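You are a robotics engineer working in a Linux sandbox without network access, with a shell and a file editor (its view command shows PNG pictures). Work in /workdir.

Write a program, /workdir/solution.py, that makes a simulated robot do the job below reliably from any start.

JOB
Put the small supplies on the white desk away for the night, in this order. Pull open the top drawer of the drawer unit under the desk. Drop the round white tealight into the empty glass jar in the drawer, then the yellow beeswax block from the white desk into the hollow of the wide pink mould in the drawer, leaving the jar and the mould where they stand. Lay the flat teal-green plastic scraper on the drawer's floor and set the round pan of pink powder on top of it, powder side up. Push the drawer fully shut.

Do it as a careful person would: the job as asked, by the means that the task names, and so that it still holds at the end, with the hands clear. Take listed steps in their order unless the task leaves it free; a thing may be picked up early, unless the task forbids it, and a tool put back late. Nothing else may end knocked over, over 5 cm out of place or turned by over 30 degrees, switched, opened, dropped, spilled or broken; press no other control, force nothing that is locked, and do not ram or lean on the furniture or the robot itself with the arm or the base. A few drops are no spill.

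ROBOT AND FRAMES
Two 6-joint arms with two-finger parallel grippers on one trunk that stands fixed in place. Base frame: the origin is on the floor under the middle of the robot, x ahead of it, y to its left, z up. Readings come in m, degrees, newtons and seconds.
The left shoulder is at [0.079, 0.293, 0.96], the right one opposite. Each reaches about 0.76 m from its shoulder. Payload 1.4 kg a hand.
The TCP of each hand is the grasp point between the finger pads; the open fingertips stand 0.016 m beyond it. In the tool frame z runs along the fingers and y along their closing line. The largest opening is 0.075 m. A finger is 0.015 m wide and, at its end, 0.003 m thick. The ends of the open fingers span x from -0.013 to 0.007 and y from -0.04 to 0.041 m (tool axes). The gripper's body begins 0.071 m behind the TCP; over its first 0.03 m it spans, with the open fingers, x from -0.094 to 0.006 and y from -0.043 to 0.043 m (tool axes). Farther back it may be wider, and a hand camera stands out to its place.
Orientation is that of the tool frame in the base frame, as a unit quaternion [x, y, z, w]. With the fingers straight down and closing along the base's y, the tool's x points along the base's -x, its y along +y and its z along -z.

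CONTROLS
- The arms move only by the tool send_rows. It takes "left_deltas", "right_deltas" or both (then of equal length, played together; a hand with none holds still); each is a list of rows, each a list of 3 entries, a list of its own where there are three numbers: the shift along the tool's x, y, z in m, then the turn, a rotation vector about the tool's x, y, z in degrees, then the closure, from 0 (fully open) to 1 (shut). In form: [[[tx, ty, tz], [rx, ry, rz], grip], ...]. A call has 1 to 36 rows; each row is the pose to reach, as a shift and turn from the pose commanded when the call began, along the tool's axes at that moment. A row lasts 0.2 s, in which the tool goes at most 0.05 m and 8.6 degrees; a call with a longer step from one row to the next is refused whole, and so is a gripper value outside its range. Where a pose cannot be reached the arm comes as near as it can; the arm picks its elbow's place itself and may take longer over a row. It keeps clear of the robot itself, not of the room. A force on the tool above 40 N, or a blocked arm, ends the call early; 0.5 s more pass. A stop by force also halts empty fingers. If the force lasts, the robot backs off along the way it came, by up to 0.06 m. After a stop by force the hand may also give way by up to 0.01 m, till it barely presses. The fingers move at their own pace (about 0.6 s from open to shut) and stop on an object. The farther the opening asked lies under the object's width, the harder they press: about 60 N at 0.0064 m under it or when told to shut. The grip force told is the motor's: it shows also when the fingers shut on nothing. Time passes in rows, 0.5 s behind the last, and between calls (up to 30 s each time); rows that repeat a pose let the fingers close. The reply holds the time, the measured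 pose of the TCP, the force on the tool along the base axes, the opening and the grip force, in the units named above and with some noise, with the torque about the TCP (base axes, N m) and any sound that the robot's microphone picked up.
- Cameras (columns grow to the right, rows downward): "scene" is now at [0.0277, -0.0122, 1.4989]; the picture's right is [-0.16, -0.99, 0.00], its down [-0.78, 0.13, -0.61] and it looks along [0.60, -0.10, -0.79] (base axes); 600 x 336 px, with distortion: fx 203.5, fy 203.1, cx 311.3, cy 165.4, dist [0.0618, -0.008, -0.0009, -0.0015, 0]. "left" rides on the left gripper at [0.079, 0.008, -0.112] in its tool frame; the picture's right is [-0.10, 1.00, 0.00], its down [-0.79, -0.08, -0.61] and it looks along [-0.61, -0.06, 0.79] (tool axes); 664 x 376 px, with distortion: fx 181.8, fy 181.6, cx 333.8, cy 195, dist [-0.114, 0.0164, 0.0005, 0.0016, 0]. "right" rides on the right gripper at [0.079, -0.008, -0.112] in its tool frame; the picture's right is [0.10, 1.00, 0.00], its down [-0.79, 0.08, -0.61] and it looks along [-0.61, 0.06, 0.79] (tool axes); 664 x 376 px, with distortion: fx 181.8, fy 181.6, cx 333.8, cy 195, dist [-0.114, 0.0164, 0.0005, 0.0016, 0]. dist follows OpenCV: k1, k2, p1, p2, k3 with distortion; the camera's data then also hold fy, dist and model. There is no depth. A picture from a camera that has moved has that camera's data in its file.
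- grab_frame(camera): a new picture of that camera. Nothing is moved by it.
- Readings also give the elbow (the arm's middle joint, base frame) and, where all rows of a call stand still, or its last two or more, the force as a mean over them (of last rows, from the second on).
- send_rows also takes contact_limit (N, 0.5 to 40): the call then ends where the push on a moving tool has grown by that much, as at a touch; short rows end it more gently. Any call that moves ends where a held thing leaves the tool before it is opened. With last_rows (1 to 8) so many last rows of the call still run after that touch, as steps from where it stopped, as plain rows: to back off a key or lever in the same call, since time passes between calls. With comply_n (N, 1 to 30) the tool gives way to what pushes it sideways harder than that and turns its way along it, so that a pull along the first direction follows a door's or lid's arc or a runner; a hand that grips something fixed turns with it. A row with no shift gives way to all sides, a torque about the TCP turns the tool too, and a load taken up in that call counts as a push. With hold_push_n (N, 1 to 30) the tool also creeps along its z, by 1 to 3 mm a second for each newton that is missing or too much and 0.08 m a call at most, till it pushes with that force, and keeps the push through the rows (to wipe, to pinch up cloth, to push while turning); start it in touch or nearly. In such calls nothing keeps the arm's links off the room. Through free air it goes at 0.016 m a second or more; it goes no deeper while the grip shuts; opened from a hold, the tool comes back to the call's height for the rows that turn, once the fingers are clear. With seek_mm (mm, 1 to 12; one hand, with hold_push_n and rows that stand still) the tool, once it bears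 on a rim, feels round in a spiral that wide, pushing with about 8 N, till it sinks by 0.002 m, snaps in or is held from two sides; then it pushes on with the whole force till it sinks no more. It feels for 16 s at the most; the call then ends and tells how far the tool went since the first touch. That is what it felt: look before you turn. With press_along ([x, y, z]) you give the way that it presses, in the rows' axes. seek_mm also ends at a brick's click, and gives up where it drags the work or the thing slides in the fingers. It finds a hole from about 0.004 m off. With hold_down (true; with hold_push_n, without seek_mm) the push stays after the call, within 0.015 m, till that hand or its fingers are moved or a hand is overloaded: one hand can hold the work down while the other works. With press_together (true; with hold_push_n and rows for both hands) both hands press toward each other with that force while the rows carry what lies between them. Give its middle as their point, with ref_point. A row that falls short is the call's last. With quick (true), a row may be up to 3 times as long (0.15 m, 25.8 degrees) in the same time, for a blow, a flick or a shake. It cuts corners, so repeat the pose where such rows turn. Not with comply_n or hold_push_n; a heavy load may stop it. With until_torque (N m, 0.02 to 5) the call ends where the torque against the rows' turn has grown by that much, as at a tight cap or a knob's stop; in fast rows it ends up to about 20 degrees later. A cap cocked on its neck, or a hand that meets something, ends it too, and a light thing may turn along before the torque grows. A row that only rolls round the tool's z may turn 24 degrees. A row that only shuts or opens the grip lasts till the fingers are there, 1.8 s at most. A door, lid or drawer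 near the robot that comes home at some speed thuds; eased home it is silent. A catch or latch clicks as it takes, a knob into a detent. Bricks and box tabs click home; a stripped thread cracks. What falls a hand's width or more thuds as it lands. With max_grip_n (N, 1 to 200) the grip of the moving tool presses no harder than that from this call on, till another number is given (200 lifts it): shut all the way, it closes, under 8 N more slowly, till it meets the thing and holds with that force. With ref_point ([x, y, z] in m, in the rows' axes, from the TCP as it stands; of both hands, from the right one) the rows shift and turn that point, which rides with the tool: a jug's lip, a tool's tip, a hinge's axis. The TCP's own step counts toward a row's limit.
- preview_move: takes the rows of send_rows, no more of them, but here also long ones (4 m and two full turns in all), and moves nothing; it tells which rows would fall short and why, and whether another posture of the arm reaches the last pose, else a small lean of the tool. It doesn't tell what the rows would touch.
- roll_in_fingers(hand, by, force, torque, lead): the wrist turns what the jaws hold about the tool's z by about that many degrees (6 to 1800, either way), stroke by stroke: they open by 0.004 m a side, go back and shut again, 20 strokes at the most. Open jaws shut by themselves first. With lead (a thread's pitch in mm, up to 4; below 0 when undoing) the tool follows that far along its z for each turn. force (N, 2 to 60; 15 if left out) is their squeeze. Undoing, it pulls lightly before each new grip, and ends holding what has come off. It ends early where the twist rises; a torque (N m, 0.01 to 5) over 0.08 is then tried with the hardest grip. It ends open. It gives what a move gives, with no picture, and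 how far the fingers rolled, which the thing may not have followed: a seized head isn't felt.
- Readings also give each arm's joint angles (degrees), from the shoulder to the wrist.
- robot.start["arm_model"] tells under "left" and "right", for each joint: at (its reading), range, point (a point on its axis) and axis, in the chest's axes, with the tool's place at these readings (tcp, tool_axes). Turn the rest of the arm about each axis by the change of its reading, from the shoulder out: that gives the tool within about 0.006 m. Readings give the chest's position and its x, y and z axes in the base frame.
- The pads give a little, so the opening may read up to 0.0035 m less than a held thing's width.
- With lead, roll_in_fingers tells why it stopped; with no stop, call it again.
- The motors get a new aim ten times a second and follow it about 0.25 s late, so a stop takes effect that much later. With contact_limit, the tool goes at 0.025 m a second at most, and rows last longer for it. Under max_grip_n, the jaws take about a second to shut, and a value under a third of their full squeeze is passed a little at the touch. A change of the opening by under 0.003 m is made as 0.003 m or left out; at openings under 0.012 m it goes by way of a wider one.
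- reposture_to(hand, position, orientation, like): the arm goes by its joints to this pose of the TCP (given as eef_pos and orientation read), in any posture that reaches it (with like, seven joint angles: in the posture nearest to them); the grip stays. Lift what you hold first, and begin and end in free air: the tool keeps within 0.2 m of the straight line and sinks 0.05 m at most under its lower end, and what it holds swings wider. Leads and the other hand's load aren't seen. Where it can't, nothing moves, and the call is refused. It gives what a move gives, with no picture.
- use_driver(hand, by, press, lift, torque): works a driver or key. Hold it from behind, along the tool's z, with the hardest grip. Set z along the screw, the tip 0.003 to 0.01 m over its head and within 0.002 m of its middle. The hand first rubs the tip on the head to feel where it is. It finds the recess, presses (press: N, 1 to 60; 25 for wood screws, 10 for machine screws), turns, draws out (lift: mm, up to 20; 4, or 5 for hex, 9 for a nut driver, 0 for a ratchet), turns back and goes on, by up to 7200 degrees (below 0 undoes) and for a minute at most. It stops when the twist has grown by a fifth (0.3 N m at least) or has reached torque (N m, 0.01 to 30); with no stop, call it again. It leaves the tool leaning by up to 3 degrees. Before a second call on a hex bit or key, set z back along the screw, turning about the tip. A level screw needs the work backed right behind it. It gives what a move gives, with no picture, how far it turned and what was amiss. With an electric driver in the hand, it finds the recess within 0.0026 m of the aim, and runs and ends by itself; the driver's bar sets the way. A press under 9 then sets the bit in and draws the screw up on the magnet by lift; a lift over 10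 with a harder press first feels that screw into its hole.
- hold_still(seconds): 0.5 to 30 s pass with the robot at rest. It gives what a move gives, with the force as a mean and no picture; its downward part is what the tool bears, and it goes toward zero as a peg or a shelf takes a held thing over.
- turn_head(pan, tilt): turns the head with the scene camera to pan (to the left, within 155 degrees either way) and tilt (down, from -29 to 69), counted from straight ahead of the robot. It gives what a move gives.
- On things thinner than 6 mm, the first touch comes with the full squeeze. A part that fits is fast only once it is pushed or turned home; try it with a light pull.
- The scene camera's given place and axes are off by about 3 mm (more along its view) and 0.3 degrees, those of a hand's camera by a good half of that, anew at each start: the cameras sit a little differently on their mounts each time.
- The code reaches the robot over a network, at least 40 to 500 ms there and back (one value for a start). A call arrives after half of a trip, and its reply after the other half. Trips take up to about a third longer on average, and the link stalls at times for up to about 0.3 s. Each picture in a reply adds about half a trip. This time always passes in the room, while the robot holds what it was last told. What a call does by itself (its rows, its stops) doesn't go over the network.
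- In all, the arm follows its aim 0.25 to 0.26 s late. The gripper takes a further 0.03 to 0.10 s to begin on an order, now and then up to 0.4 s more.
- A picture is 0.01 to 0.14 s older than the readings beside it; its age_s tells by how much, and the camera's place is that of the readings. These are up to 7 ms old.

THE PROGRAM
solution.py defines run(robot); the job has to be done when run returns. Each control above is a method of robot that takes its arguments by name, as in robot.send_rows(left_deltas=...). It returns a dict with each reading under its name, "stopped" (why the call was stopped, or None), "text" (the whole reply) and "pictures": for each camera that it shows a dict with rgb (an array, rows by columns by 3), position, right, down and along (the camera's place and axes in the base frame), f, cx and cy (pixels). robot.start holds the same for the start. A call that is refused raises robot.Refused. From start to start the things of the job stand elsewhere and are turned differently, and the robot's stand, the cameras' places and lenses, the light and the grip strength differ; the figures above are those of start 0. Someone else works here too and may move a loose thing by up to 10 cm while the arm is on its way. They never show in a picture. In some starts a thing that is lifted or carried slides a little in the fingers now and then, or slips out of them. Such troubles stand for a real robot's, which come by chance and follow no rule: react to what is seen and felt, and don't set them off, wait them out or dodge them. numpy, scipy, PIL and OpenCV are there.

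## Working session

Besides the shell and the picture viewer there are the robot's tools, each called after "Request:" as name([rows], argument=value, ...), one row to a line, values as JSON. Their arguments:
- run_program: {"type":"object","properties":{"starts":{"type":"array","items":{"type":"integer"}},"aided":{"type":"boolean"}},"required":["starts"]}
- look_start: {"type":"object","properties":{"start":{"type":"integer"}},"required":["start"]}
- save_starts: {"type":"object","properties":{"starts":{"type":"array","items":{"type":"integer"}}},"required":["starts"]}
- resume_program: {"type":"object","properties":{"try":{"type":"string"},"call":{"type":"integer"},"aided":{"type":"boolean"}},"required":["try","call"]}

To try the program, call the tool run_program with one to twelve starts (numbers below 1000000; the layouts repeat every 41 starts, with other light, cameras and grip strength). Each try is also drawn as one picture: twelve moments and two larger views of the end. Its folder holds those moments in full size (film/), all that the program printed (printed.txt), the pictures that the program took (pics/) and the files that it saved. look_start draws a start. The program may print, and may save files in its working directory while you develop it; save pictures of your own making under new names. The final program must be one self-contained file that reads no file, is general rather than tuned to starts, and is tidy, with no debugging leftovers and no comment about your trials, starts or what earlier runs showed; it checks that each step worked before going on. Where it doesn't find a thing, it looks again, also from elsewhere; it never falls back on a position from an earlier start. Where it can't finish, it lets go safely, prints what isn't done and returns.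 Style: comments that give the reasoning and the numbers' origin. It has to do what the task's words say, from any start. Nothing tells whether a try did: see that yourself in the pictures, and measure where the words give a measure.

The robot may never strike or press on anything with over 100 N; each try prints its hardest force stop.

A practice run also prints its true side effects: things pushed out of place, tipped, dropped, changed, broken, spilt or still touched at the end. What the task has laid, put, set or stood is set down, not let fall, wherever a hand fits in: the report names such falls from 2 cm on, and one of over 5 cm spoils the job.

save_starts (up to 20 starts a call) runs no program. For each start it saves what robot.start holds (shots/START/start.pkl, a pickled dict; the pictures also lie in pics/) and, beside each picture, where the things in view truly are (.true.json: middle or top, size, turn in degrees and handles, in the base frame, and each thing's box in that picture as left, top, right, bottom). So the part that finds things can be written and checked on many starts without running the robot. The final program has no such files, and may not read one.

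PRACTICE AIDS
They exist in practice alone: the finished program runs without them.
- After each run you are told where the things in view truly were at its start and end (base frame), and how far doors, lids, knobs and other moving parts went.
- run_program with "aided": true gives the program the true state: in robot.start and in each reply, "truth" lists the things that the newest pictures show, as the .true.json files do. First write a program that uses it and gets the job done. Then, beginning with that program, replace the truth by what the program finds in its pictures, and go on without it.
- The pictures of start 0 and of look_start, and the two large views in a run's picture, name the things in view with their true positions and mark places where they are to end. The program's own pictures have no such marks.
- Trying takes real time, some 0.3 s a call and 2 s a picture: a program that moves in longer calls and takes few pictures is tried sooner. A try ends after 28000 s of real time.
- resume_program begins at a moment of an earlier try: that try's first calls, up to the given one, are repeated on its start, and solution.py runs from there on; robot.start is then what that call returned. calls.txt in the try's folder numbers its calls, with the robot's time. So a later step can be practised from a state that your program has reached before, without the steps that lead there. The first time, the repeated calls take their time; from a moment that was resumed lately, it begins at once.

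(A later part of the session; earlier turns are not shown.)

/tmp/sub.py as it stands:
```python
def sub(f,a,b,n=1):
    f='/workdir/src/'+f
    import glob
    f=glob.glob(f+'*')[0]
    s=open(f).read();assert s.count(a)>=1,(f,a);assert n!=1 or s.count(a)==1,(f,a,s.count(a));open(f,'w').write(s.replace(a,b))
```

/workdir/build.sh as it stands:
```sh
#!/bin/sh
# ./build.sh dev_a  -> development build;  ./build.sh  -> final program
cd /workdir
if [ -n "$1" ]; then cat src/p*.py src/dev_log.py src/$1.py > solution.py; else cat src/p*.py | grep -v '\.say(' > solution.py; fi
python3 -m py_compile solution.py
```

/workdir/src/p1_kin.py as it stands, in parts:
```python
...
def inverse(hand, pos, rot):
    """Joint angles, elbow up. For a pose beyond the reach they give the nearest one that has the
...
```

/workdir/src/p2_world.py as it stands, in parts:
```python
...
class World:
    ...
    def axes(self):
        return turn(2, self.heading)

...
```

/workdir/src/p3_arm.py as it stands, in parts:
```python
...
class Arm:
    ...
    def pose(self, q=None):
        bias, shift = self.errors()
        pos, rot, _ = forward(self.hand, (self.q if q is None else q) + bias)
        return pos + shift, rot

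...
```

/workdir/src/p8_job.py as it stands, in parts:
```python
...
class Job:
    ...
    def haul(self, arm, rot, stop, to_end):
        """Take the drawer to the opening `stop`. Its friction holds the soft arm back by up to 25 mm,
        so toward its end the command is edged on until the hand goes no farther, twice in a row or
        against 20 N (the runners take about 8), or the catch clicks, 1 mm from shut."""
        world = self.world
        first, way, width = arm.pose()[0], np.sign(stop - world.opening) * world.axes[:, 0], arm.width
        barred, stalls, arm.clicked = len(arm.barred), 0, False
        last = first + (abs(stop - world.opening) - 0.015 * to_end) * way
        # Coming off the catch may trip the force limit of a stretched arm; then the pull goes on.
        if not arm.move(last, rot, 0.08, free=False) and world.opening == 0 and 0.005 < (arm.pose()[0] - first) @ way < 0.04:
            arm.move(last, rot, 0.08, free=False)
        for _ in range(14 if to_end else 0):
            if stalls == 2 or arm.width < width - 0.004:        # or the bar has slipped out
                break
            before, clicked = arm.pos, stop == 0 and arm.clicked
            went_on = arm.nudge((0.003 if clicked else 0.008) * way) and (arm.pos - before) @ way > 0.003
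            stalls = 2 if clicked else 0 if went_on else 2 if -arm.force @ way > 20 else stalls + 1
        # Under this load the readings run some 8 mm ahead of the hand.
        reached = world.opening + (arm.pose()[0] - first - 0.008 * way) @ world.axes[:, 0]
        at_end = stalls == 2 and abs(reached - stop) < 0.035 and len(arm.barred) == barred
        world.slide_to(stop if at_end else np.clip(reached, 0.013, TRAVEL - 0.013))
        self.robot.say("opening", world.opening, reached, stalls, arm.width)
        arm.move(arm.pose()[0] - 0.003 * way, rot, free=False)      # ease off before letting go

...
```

Request:
run_program(starts=[162463,381831,789428,670950,678897,528503,791353,46412], aided=true)

```text
start 162463: the program ran to its end; ended at 611 s after 319 calls; force stops 1, the hardest at 40 N; side effects: none; picture: runs/030_start162463/film.png
truly, at the start (base frame, m): top drawer unit drawer middle [0.84, 0.232, 0.554], slid to 0.0 (shut 0.0, open 0.535); tealight middle [0.665, 0.037, 0.758], turned 52.0 degrees; yellow beeswax block middle [0.74, -0.007, 0.758], turned 137.0 degrees; green plastic wax scraper middle [0.766, 0.254, 0.753], turned -63.0 degrees; pan of pink mica middle [0.652, 0.247, 0.756], turned -41.0 degrees
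truly, at the end (base frame, m): top drawer unit drawer middle [0.84, 0.232, 0.554], slid to -0.0 (shut 0.0, open 0.535); small weighing cup middle [-0.148, 0.735, 0.773], turned -45.0 degrees; tub of wax pellets middle [-0.269, 0.693, 0.785], turned 15.0 degrees
truly, parts that move: top drawer unit drawer slides from 0 (shut) to 535 (open) mm: 0 at the start, 0 to 535 on the way, -0 at the end; middle drawer unit drawer slides from 0 (shut) to 535 (open) mm: 0 at the start, 0 to 0 on the way, 0 at the end; back wick peg jaw turns from 0 (shut) to 14 (open) degrees: -0 at the start, -0 to -0 on the way, -0 at the end; middle wick peg jaw turns from 0 (shut) to 14 (open) degrees: -0 at the start, -0 to -0 on the way, -0 at the end; front wick peg jaw turns from 0 (shut) to 14 (open) degrees: -0 at the start, -0 to -0 on the way, -0 at the end; dial turns from 0 (shut) to 355 (open) degrees: 0 at the start, 0 to 0 on the way, 0 at the end; wick case lid turns from 0 (shut) to 125 (open) degrees: -0 at the start, -0 to -0 on the way, -0 at the end; fan rotor turns from 0 (shut) to 360 (open) degrees: 0 at the start, 0 to 0 on the way, 0 at the end

start 381831: the program ran to its end; ended at 591 s after 303 calls; force stops 0; side effects: none; picture: runs/030_start381831/film.png
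truly, at the start (base frame, m): top drawer unit drawer middle [0.84, 0.161, 0.554], slid to 0.0 (shut 0.0, open 0.535); tealight middle [0.535, 0.099, 0.758], turned 16.0 degrees; yellow beeswax block middle [0.618, 0.075, 0.758], turned -167.0 degrees; green plastic wax scraper middle [0.617, 0.242, 0.753], turned -82.0 degrees; pan of pink mica middle [0.526, 0.332, 0.756], turned -17.0 degrees; red glue tape roller middle [0.752, 0.181, 0.758], turned -45.0 degrees
truly, at the end (base frame, m): top drawer unit drawer middle [0.84, 0.161, 0.554], slid to -0.0 (shut 0.0, open 0.535); tealight middle [0.836, 0.122, 0.553], turned -28.0 degrees; spare candle jar middle [0.836, 0.125, 0.571], turned 111.0 degrees; yellow beeswax block middle [0.894, 0.274, 0.56], turned -166.0 degrees; flat pink lotus mould middle [0.895, 0.274, 0.555], turned 113.0 degrees; green plastic wax scraper middle [0.955, 0.15, 0.541], turned -15.0 degrees; pan of pink mica middle [0.954, 0.149, 0.55], turned -92.0 degrees; small weighing cup middle [-0.148, 0.665, 0.773], turned -45.0 degrees; tub of wax pellets middle [-0.269, 0.622, 0.785], turned 15.0 degrees; yellow beeswax block middle [-0.193, 0.766, 0.758], turned -50.0 degrees
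truly, parts that move: top drawer unit drawer slides from 0 (shut) to 535 (open) mm: 0 at the start, 0 to 535 on the way, -0 at the end; middle drawer unit drawer slides from 0 (shut) to 535 (open) mm: 0 at the start, 0 to 0 on the way, 0 at the end; back wick peg jaw turns from 0 (shut) to 14 (open) degrees: -0 at the start, -0 to -0 on the way, -0 at the end; middle wick peg jaw turns from 0 (shut) to 14 (open) degrees: -0 at the start, -0 to -0 on the way, -0 at the end; front wick peg jaw turns from 0 (shut) to 14 (open) degrees: -0 at the start, -0 to -0 on the way, -0 at the end; dial turns from 0 (shut) to 355 (open) degrees: 0 at the start, 0 to 0 on the way, 0 at the end; fan rotor turns from 0 (shut) to 360 (open) degrees: 0 at the start, 0 to 0 on the way, 0 at the end; fan button slides from 0 (shut) to 2 (open) mm: -0 at the start, -0 to -0 on the way, -0 at the end

start 789428: the program ran to its end; ended at 414 s after 213 calls; force stops 0; side effects: none; picture: runs/030_start789428/film.png
truly, at the start (base frame, m): top drawer unit drawer middle [0.47, -0.558, 0.554], slid to 0.0 (shut 0.0, open 0.535); tealight middle [0.539, -0.338, 0.758], turned -178.0 degrees; yellow beeswax block middle [0.271, -0.38, 0.758], turned 136.0 degrees; green plastic wax scraper middle [0.507, -0.516, 0.753], turned -179.0 degrees; pan of pink mica middle [0.624, -0.413, 0.756], turned 97.0 degrees; red glue tape roller middle [0.283, -0.51, 0.758], turned 180.0 degrees; warming plate plug middle [0.292, -0.724, 0.807], turned 180.0 degrees; dial middle [0.46, -0.75, 0.798], turned to 0.0 degrees (shut 0.0, open 355.0)
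truly, at the end (base frame, m): top drawer unit drawer middle [0.47, -0.558, 0.554], slid to -0.0 (shut 0.0, open 0.535); red glue tape roller middle [0.283, -0.51, 0.758], turned 180.0 degrees; warming plate plug middle [0.292, -0.724, 0.807], turned 180.0 degrees
truly, parts that move: top drawer unit drawer slides from 0 (shut) to 535 (open) mm: 0 at the start, 0 to 535 on the way, -0 at the end; dial turns from 0 (shut) to 355 (open) degrees: 0 at the start, 0 to 0 on the way, 0 at the end; middle drawer unit drawer slides from 0 (shut) to 535 (open) mm: 0 at the start, 0 to 0 on the way, 0 at the end; back wick peg jaw turns from 0 (shut) to 14 (open) degrees: -0 at the start, -0 to -0 on the way, -0 at the end; middle wick peg jaw turns from 0 (shut) to 14 (open) degrees: -0 at the start, -0 to -0 on the way, -0 at the end; front wick peg jaw turns from 0 (shut) to 14 (open) degrees: -0 at the start, -0 to -0 on the way, -0 at the end; wick case lid turns from 0 (shut) to 125 (open) degrees: -0 at the start, -0 to -0 on the way, -0 at the end

start 670950: the program ran to its end; ended at 433 s after 217 calls; force stops 0; side effects: none; picture: runs/030_start670950/film.png
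truly, at the start (base frame, m): top drawer unit drawer middle [0.52, -0.608, 0.554], slid to 0.0 (shut 0.0, open 0.535); tealight middle [0.65, -0.364, 0.758], turned -83.0 degrees; yellow beeswax block middle [0.581, -0.405, 0.758], turned -71.0 degrees; green plastic wax scraper middle [0.618, -0.547, 0.753], turned -19.0 degrees; pan of pink mica middle [0.596, -0.473, 0.756], turned -4.0 degrees; red glue tape roller middle [0.405, -0.485, 0.758], turned 180.0 degrees; warming plate plug middle [0.342, -0.774, 0.807], turned 180.0 degrees
truly, at the end (base frame, m): top drawer unit drawer middle [0.52, -0.608, 0.554], slid to -0.0 (shut 0.0, open 0.535); warming plate plug middle [0.342, -0.774, 0.807], turned 180.0 degrees; red glue tape roller middle [0.405, -0.485, 0.758], turned 180.0 degrees
truly, parts that move: top drawer unit drawer slides from 0 (shut) to 535 (open) mm: 0 at the start, 0 to 535 on the way, -0 at the end; middle drawer unit drawer slides from 0 (shut) to 535 (open) mm: 0 at the start, 0 to 0 on the way, 0 at the end; back wick peg jaw turns from 0 (shut) to 14 (open) degrees: -0 at the start, -0 to -0 on the way, -0 at the end; middle wick peg jaw turns from 0 (shut) to 14 (open) degrees: -0 at the start, -0 to -0 on the way, -0 at the end; front wick peg jaw turns from 0 (shut) to 14 (open) degrees: -0 at the start, -0 to -0 on the way, -0 at the end; dial turns from 0 (shut) to 355 (open) degrees: 0 at the start, 0 to 0 on the way, 0 at the end; wick case lid turns from 0 (shut) to 125 (open) degrees: -0 at the start, -0 to -0 on the way, -0 at the end

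start 678897: the program ran to its end; ended at 437 s after 222 calls; force stops 0; side effects: none; picture: runs/030_start678897/film.png
truly, at the start (base frame, m): top drawer unit drawer middle [0.84, 0.232, 0.554], slid to 0.0 (shut 0.0, open 0.535); tealight middle [0.561, 0.157, 0.758], turned -31.0 degrees; yellow beeswax block middle [0.543, 0.28, 0.758], turned -125.0 degrees; green plastic wax scraper middle [0.684, 0.182, 0.753], turned 143.0 degrees; pan of pink mica middle [0.636, 0.409, 0.756], turned -52.0 degrees
truly, at the end (base frame, m): top drawer unit drawer middle [0.84, 0.232, 0.554], slid to -0.0 (shut 0.0, open 0.535)
truly, parts that move: top drawer unit drawer slides from 0 (shut) to 535 (open) mm: 0 at the start, 0 to 535 on the way, -0 at the end; middle drawer unit drawer slides from 0 (shut) to 535 (open) mm: 0 at the start, 0 to 0 on the way, 0 at the end; back wick peg jaw turns from 0 (shut) to 14 (open) degrees: -0 at the start, -0 to -0 on the way, -0 at the end; middle wick peg jaw turns from 0 (shut) to 14 (open) degrees: -0 at the start, -0 to -0 on the way, -0 at the end; front wick peg jaw turns from 0 (shut) to 14 (open) degrees: -0 at the start, -0 to -0 on the way, -0 at the end; dial turns from 0 (shut) to 355 (open) degrees: 0 at the start, 0 to 0 on the way, 0 at the end; fan rotor turns from 0 (shut) to 360 (open) degrees: 0 at the start, 0 to 0 on the way, 0 at the end; wick case lid turns from 0 (shut) to 125 (open) degrees: -0 at the start, -0 to -0 on the way, -0 at the end

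start 528503: the program ran to its end; ended at 525 s after 221 calls; force stops 0; side effects: none; picture: runs/030_start528503/film.png
truly, at the start (base frame, m): top drawer unit drawer middle [0.42, -0.608, 0.554], slid to 0.0 (shut 0.0, open 0.535); tealight middle [0.393, -0.385, 0.758], turned 86.0 degrees; yellow beeswax block middle [0.365, -0.467, 0.758], turned 3.0 degrees; green plastic wax scraper middle [0.495, -0.502, 0.753], turned 2.0 degrees; pan of pink mica middle [0.521, -0.354, 0.756], turned 64.0 degrees; red glue tape roller middle [0.305, -0.52, 0.758], turned 180.0 degrees; warming plate plug middle [0.242, -0.774, 0.807], turned -180.0 degrees; warming plate cord middle [0.56, -0.699, 0.757]
truly, at the end (base frame, m): top drawer unit drawer middle [0.42, -0.608, 0.554], slid to -0.0 (shut 0.0, open 0.535); red glue tape roller middle [0.305, -0.52, 0.758], turned 180.0 degrees; warming plate plug middle [0.242, -0.774, 0.807], turned -180.0 degrees
truly, parts that move: top drawer unit drawer slides from 0 (shut) to 535 (open) mm: 0 at the start, 0 to 535 on the way, -0 at the end; middle drawer unit drawer slides from 0 (shut) to 535 (open) mm: 0 at the start, 0 to 0 on the way, 0 at the end; back wick peg jaw turns from 0 (shut) to 14 (open) degrees: -0 at the start, -0 to -0 on the way, -0 at the end; middle wick peg jaw turns from 0 (shut) to 14 (open) degrees: -0 at the start, -0 to -0 on the way, -0 at the end; front wick peg jaw turns from 0 (shut) to 14 (open) degrees: -0 at the start, -0 to -0 on the way, -0 at the end; dial turns from 0 (shut) to 355 (open) degrees: 0 at the start, 0 to 0 on the way, 0 at the end

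start 791353: the program ran to its end; ended at 470 s after 242 calls; force stops 0; side effects: none; picture: runs/030_start791353/film.png
truly, at the start (base frame, m): top drawer unit drawer middle [0.84, 0.161, 0.554], slid to 0.0 (shut 0.0, open 0.535); tealight middle [0.552, 0.231, 0.758], turned 149.0 degrees; yellow beeswax block middle [0.68, 0.059, 0.758], turned -56.0 degrees; green plastic wax scraper middle [0.651, 0.368, 0.753], turned 146.0 degrees; pan of pink mica middle [0.542, 0.402, 0.756], turned -41.0 degrees
truly, at the end (base frame, m): top drawer unit drawer middle [0.84, 0.161, 0.554], slid to -0.0 (shut 0.0, open 0.535)
truly, parts that move: top drawer unit drawer slides from 0 (shut) to 535 (open) mm: 0 at the start, 0 to 535 on the way, -0 at the end; middle drawer unit drawer slides from 0 (shut) to 535 (open) mm: 0 at the start, 0 to 0 on the way, 0 at the end; back wick peg jaw turns from 0 (shut) to 14 (open) degrees: -0 at the start, -0 to -0 on the way, -0 at the end; middle wick peg jaw turns from 0 (shut) to 14 (open) degrees: -0 at the start, -0 to -0 on the way, -0 at the end; front wick peg jaw turns from 0 (shut) to 14 (open) degrees: -0 at the start, -0 to -0 on the way, -0 at the end; dial turns from 0 (shut) to 355 (open) degrees: 0 at the start, 0 to 0 on the way, 0 at the end; fan rotor turns from 0 (shut) to 360 (open) degrees: 0 at the start, 0 to 0 on the way, 0 at the end; wick case lid turns from 0 (shut) to 125 (open) degrees: -0 at the start, -0 to -0 on the way, -0 at the end

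start 46412: the program ran to its end; ended at 565 s after 291 calls; force stops 0; side effects: none; picture: runs/030_start46412/film.png
truly, at the start (base frame, m): top drawer unit drawer middle [0.84, 0.162, 0.554], slid to 0.0 (shut 0.0, open 0.535); tealight middle [0.496, 0.151, 0.758], turned -144.0 degrees; yellow beeswax block middle [0.725, 0.203, 0.758], turned 144.0 degrees; green plastic wax scraper middle [0.712, 0.298, 0.753], turned 61.0 degrees; pan of pink mica middle [0.56, 0.299, 0.756], turned 38.0 degrees
truly, at the end (base frame, m): top drawer unit drawer middle [0.84, 0.162, 0.554], slid to -0.0 (shut 0.0, open 0.535); small weighing cup middle [-0.149, 0.665, 0.773], turned -45.0 degrees; tub of wax pellets middle [-0.269, 0.622, 0.785], turned 15.0 degrees
truly, parts that move: top drawer unit drawer slides from 0 (shut) to 535 (open) mm: 0 at the start, 0 to 535 on the way, -0 at the end; middle drawer unit drawer slides from 0 (shut) to 535 (open) mm: 0 at the start, 0 to 0 on the way, 0 at the end; back wick peg jaw turns from 0 (shut) to 14 (open) degrees: -0 at the start, -0 to -0 on the way, -0 at the end; middle wick peg jaw turns from 0 (shut) to 14 (open) degrees: -0 at the start, -0 to -0 on the way, -0 at the end; front wick peg jaw turns from 0 (shut) to 14 (open) degrees: -0 at the start, -0 to -0 on the way, -0 at the end; dial turns from 0 (shut) to 355 (open) degrees: 0 at the start, 0 to 0 on the way, 0 at the end; wick case lid turns from 0 (shut) to 125 (open) degrees: -0 at the start, -0 to -0 on the way, -0 at the end; fan rotor turns from 0 (shut) to 360 (open) degrees: 0 at the start, 0 to 0 on the way, 0 at the end
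```

```bash
cd /workdir && python3 dev/judge.py 030; for r in runs/030_*; do echo $r; sed -n '/^on scraper/,$p' $r/trace.txt | grep -v '^  #' | grep -v '^L' | tail -n +2 | cut -c1-120; done
```

```text
030_start46412 hd-135 t562 tea 8 z0.544 t0|blk 4 z0.552 t0|scr z0.537|pan 3 z0.544 t0 |mv j1 m0 r0 |dr -0.0000 F19 moves 6 drags 1 slips 0 J [-0.36  0.09] M [-0.49 -0.04] 
030_start162463 hd-135 t606 tea 2 z0.544 t180|blk 2 z0.552 t0|scr z0.537|pan 4 z0.544 t0 |mv j1 m0 r0 |dr -0.0000 F22 moves 4 drags 3 slips 0 J [-0.43  0.06] M [-0.46 -0.07] 
030_start381831 hd-135 t589 tea 3 z0.544 t0|blk 1 z0.552 t0|scr z0.537|pan 1 z0.544 t0 |mv j1 m1 r0 |dr -0.0000 F24 moves 8 drags 1 slips 0 J [-0.25  0.02] M [-0.39 -0.04] 
030_start528503 hd90 t0 tea 2 z0.544 t0|blk 1 z0.552 t0|scr z0.537|pan 4 z0.544 t0 |mv j0 m0 r0 |dr -0.0000 F19 moves 4 drags 0 slips 0 J [-0.34  0.13] M [-0.48 -0.06] 
030_start670950 hd90 t0 tea 8 z0.544 t0|blk 1 z0.552 t0|scr z0.537|pan 1 z0.544 t0 |mv j0 m0 r0 |dr -0.0000 F19 moves 5 drags 0 slips 0 J [-0.47  0.08] M [-0.3  -0.03] 
030_start678897 hd-135 t435 tea 1 z0.544 t0|blk 1 z0.552 t0|scr z0.537|pan 4 z0.544 t0 |mv j1 m1 r0 |dr -0.0000 F25 moves 5 drags 0 slips 0 J [-0.44  0.02] M [-0.29 -0.1 ] 
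030_start789428 hd90 t0 tea 3 z0.544 t0|blk 1 z0.552 t0|scr z0.537|pan 3 z0.544 t0 |mv j0 m0 r0 |dr -0.0000 F16 moves 4 drags 0 slips 0 J [-0.31  0.08] M [-0.29 -0.09] 
030_start791353 hd-135 t0 tea 3 z0.544 t0|blk 4 z0.552 t0|scr z0.537|pan 3 z0.544 t0 |mv j0 m1 r0 |dr -0.0000 F22 moves 5 drags 0 slips 0 J [-0.32  0.09] M [-0.29 -0.04] 
runs/030_start162463
slide right [ 0.3699 -0.4072  0.6074] [ 0.7769  0.532  -0.3368] 0.17833333333333334
held 0.0 [ 0.0011  0.0011 -0.003 ] [-0.0022 -0.0062  0.002 ]
opening 0.1926267955470397 0.1926267955470397 0 0.0
slide left [0.4124 0.0353 0.6071] [ 0.866   0.383  -0.3214] 0.0
held 0.0 [ 0.0053  0.0053 -0.0015] [-0.0052 -0.0037  0.0008]
!! 311  ['heard: click']
opening 0.0 0.015530570001520833 2 0.0
drift -0.006427522274183528
runs/030_start381831
slide right [ 0.366  -0.4803  0.6074] [ 0.775   0.5346 -0.3368] 0.14861111111111114
held 0.0 [ 0.0042  0.0043 -0.003 ] [-0.0051 -0.0027  0.0019]
opening 0.16241358121585447 0.16241358121585447 0 0.0
slide right [ 0.4652 -0.0513  0.6095] [ 0.3304  0.8186 -0.4698] 0.0
held 0.0 [0.0074 0.0075 0.0045] [-0.0013 -0.0008  0.0011]
!! 295  ['heard: click']
opening 0.0 0.014864865034551894 2 0.0
drift -0.001747661468138123
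runs/030_start46412
slide right [ 0.2126 -0.3118  0.6099] [ 0.4796  0.7263 -0.4924] 0.08916666666666667
held 0.0 [-0.0042 -0.0042 -0.006 ] [-0.0012 -0.0031  0.0004]
opening 0.10580766638148997 0.10580766638148997 0 0.0
slide left [0.4813 0.0257 0.6071] [ 0.8659  0.3833 -0.3214] 0.0
held 0.0 [-0.0011 -0.0011 -0.0015] [-0.0053 -0.0029  0.0005]
!! 283  ['heard: click']
opening 0.0 0.012185300388101505 2 0.0
drift -0.009250583100255547
runs/030_start528503
slide left [0.3182 0.1783 0.6075] [ 0.0061 -0.9397 -0.342 ] 0.11888888888888893
held 0.0 [ 0.0001 -0.0105 -0.0045] [-0.0022  0.0038  0.0022]
opening 0.13053281533793964 0.13053281533793964 0 0.0
slide right [ 0.3154 -0.2271  0.6071] [ 0.3477 -0.8808 -0.3214] 0.0
held 0.0 [-0.      0.     -0.0045] [0.0004 0.0057 0.0025]
!! 214  ['heard: click']
opening 0.0 0.009179253266850457 2 0.0
drift -0.005459390013707377
runs/030_start670950
slide left [0.3956 0.1785 0.6074] [ 0.1712 -0.9259 -0.3368] 0.17833333333333334
held 0.0 [-0.    -0.009 -0.003] [-0.0004  0.0046  0.0046]
opening 0.1917738949914879 0.1917738949914879 0 0.0
slide right [ 0.352  -0.1664  0.6095] [ 0.3399 -0.8147 -0.4698] 0.0
held 0.0 [-0.     -0.0075  0.006 ] [-0.0006  0.001  -0.0011]
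!! 210  ['heard: click']
opening 0.0 0.01808000453090472 2 0.0
drift -0.008870570773089559
runs/030_start678897
slide right [ 0.3677 -0.4049  0.6074] [ 0.7816  0.525  -0.3368] 0.17833333333333334
held 0.0 [ 0.0021  0.0021 -0.006 ] [-0.0037 -0.0006  0.0021]
opening 0.1906163810401723 0.1906163810401723 0 0.0
slide left [0.4156 0.0386 0.6071] [ 0.8694  0.3752 -0.3214] 0.0
held 0.0004 [0.0011 0.0011 0.    ] [-0.0009 -0.0016  0.    ]
!! 214  ['heard: click']
opening 0.0 0.013624096533737196 2 0.0004
drift -0.007875509280523801
runs/030_start789428
slide left [0.3708 0.2275 0.6074] [ 0.1754 -0.9251 -0.3368] 0.08916666666666667
held 0.0 [ 0.     -0.009  -0.0045] [-0.0037  0.0037  0.002 ]
opening 0.10259346194977143 0.10259346194977143 0 0.0
slide right [ 0.3289 -0.2057  0.6071] [ 0.3437 -0.8824 -0.3214] 0.0
held 0.0 [ 0.     -0.006  -0.0045] [-0.0014  0.0065  0.0014]
!! 206  ['heard: click']
opening 0.0 0.015408179741942585 2 0.0
drift -0.011158217625988315
runs/030_start791353
slide right [ 0.3727 -0.4739  0.6074] [ 0.7771  0.5317 -0.3368] 0.17833333333333334
held 0.0 [-0.0042 -0.0042 -0.0015] [-0.0043 -0.0039  0.0023]
opening 0.19301515890721355 0.19301515890721355 0 0.0
slide left [ 0.4169 -0.0298  0.6117] [ 0.7508  0.2673 -0.604 ] 0.0
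held 0.0 [-0.     -0.     -0.0075] [-0.0052 -0.0044  0.0033]
!! 235  ['heard: click']
opening 0.0 0.013439941205029032 2 0.0
drift -0.008694175445519203
```

```bash
cd /workdir && cat /tmp/w13.py; python3 /tmp/w13.py 28; grep -v '^L' runs/030_start162463/trace.txt | grep -B3 -A6 '^!!.*limit' | cut -c1-150
```

```text
exec(open('/workdir/dev/sim.py').read())
import os,re
for f in sorted(glob.glob('/workdir/runs/0*/log.pkl')):
    run=os.path.dirname(f)
    if int(os.path.basename(run)[:3])<int(sys.argv[1]): continue
    try: tr=open(run+'/trace.txt').read().split('\n')
    except: continue
    mv=None;i=0;rel=None
    for l in tr:
        if l.startswith('  #'): i=int(l.split()[0][1:])
        if l.startswith('move'): mv=l
        if l.startswith('release') and mv and 'tealight' in mv and 'True' in mv: rel=i;break
    if rel is None: continue
    L=pickle.load(open(f,'rb'))
    def T(j,n):
        t=[t for t in L[j][2].get('truth') or [] if t['name']==n]
        return t[0] if t else None
    def lastT(j,n):
        while j>0 and not T(j,n): j-=1
        return T(j,n),j
    t,j=lastT(rel,'tealight');jar,_=lastT(rel,'spare candle jar')
    if not t or not jar: continue
    fin=None
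    for k in range(rel+2,min(rel+25,len(L))):
        fin=T(k,'tealight') or fin
    hand=mv.split()[2]
    r=L[rel][2];rot=Rotation.from_quat(r[hand+'_orientation']).as_matrix();h=heading_of(rot)
    d=(np.array(t['centre'])-jar['centre'])@turn(2,h)
    print(os.path.basename(run),mv.split('[')[1].split(']')[0],'dj',rel-j,'off',np.round(1000*d).astype(int),'tilt',t['tilt'],'->',fin and (fin['tilt'],fin['centre'][2]))
028_start28914   0.   0. 330.   0. dj 0 off [ 1 -3 40] tilt 1 -> (0, 0.553)
028_start294007  55.  55. 120.  30. dj 0 off [ 3 -1 42] tilt 0 -> (0, 0.553)
028_start310207  60.  60.  30. 315. dj 0 off [238 510 187] tilt 0 -> (1, 0.694)
028_start313160 50. 50. 45. 30. dj 0 off [ 0  1 43] tilt 0 -> (0, 0.553)
028_start389341  25.  25.  30. 345. dj 0 off [-1 -2 40] tilt 0 -> (0, 0.553)
028_start464459  20.  20.   0. 345. dj 0 off [ 0  0 39] tilt 0 -> (0, 0.553)
028_start559175  55.  55.  60. 330. dj 0 off [ 3  2 44] tilt 0 -> (0, 0.553)
028_start617533  45.  45.   0. 315. dj 0 off [-1 -1 42] tilt 1 -> (0, 0.553)
028_start742820  35.  35.   0. 345. dj 0 off [-1 -1 40] tilt 0 -> (0, 0.553)
028_start747623  30.  30.  30. 345. dj 0 off [ 1 -3 42] tilt 0 -> (0, 0.553)
029_start134391  45.  45.  60. 315. dj 0 off [-4 -3 47] tilt 0 -> (0, 0.553)
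029_start162463 55. 55. 30. 15. dj 0 off [ 3 -1 43] tilt 2 -> (0, 0.553)
029_start249792  30.  30. 345.  30. dj 0 off [ 2  0 38] tilt 2 -> (0, 0.553)
029_start255079  35.  35.  15. 345. dj 0 off [ 1 -1 42] tilt 1 -> (0, 0.553)
029_start398271  60.  60. 135.  30. dj 0 off [ 9 -1 44] tilt 1 -> (0, 0.553)
029_start407616  15.  15.   0. 345. dj 0 off [ 2  0 37] tilt 0 -> (0, 0.553)
029_start447009  50.  50.  30. 315. dj 0 off [-3  0 42] tilt 1 -> (0, 0.553)
029_start567122 60. 60. 45. 15. dj 0 off [ 1 -1 41] tilt 1 -> (0, 0.553)
029_start672873  65.  65. 345. 270. dj 0 off [ 3  2 40] tilt 2 -> (0, 0.553)
029_start682150  40.  40.   0. 330. dj 0 off [ 1  0 39] tilt 1 -> (0, 0.553)
030_start162463 55. 55. 30. 15. dj 0 off [ 2 -2 38] tilt 3 -> (180, 0.553)
030_start381831 40. 40. 45.  0. dj 0 off [-3  1 40] tilt 1 -> (0, 0.553)
030_start46412 55. 55. 45. 15. dj 0 off [ 4  1 44] tilt 0 -> (0, 0.553)
030_start528503 25. 25. 15.  0. dj 0 off [-2  0 41] tilt 1 -> (0, 0.553)
030_start670950  45.  45. 345. 285. dj 0 off [ 3 -3 44] tilt 1 -> (0, 0.553)
030_start678897  45.  45. 345. 330. dj 0 off [ 0  1 43] tilt 1 -> (0, 0.553)
030_start789428 20. 20.  0. 30. dj 0 off [ 2  2 38] tilt 0 -> (0, 0.553)
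030_start791353 65. 65. 45. 45. dj 0 off [ 1 -1 47] tilt 1 -> (0, 0.553)
  #22 41.1 l n=7 [0.6271, 0.071, 0.5451] F[-5.2, 3.0, 5.8] w=0.0117 g=36.5  
held 0.0117 [-0.0011 -0.0011 -0.003 ] [0.0008 0.0017 0.0001]
  #23 42.5 l n=16 [0.6168, 0.0605, 0.5456] F[-3.5, -0.8, 0.7] w=0.012 g=36.3 stopped in row 4 (left hand): the force on the tool passed its limit at 4
!! 23 stopped in row 4 (left hand): the force on the tool passed its limit at 40 N (the readings are from after the stop); the commanded pose is now t
  #24 43.5 l n=0 [0.6159, 0.0601, 0.5455] F[-6.5, 3.4, 6.3] w=0.0117 g=36.5  
  #25 47.2 l n=15 [0.4937, -0.0576, 0.5524] F[1.8, 7.3, 6.5] w=0.012 g=37.0  
opening 0.18494735042256327 0.18494735042256327 0 0.012
  #26 48.5 l n=3 [0.4967, -0.0556, 0.5525] F[2.5, -3.4, -4.6] w=0.0117 g=35.8  
  #27 49.9 l n=3 [0.4953, -0.0546, 0.5503] F[1.9, -2.8, -4.8] w=0.0419 g=0.0  
  #28 52.4 l n=9 [0.4484, -0.0362, 0.5759] F[1.9, -1.1, -4.4] w=0.0419 g=0.1  
```

```bash
cd /workdir && python3 - <<'E'
exec(open('/tmp/sub.py').read())
sub('p8','''        # Under this load the readings run some 8 mm ahead of the hand.
        reached = world.opening + (arm.pose()[0] - first - 0.008 * way) @ world.axes[:, 0]
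        at_end = stalls == 2 and abs(reached - stop) < 0.035 and len(arm.barred) == barred
''','''        # In a pull the readings run some 8 mm ahead of the hand.
        reached = world.opening + (arm.pose()[0] - first) @ world.axes[:, 0] - 0.008 * (stop > world.opening)
        at_end = stalls == 2 and abs(reached - stop) < 0.035 and (len(arm.barred) == barred or stop == 0 and arm.clicked)
''')
E
./build.sh dev_a
```

```text
(no output)
```

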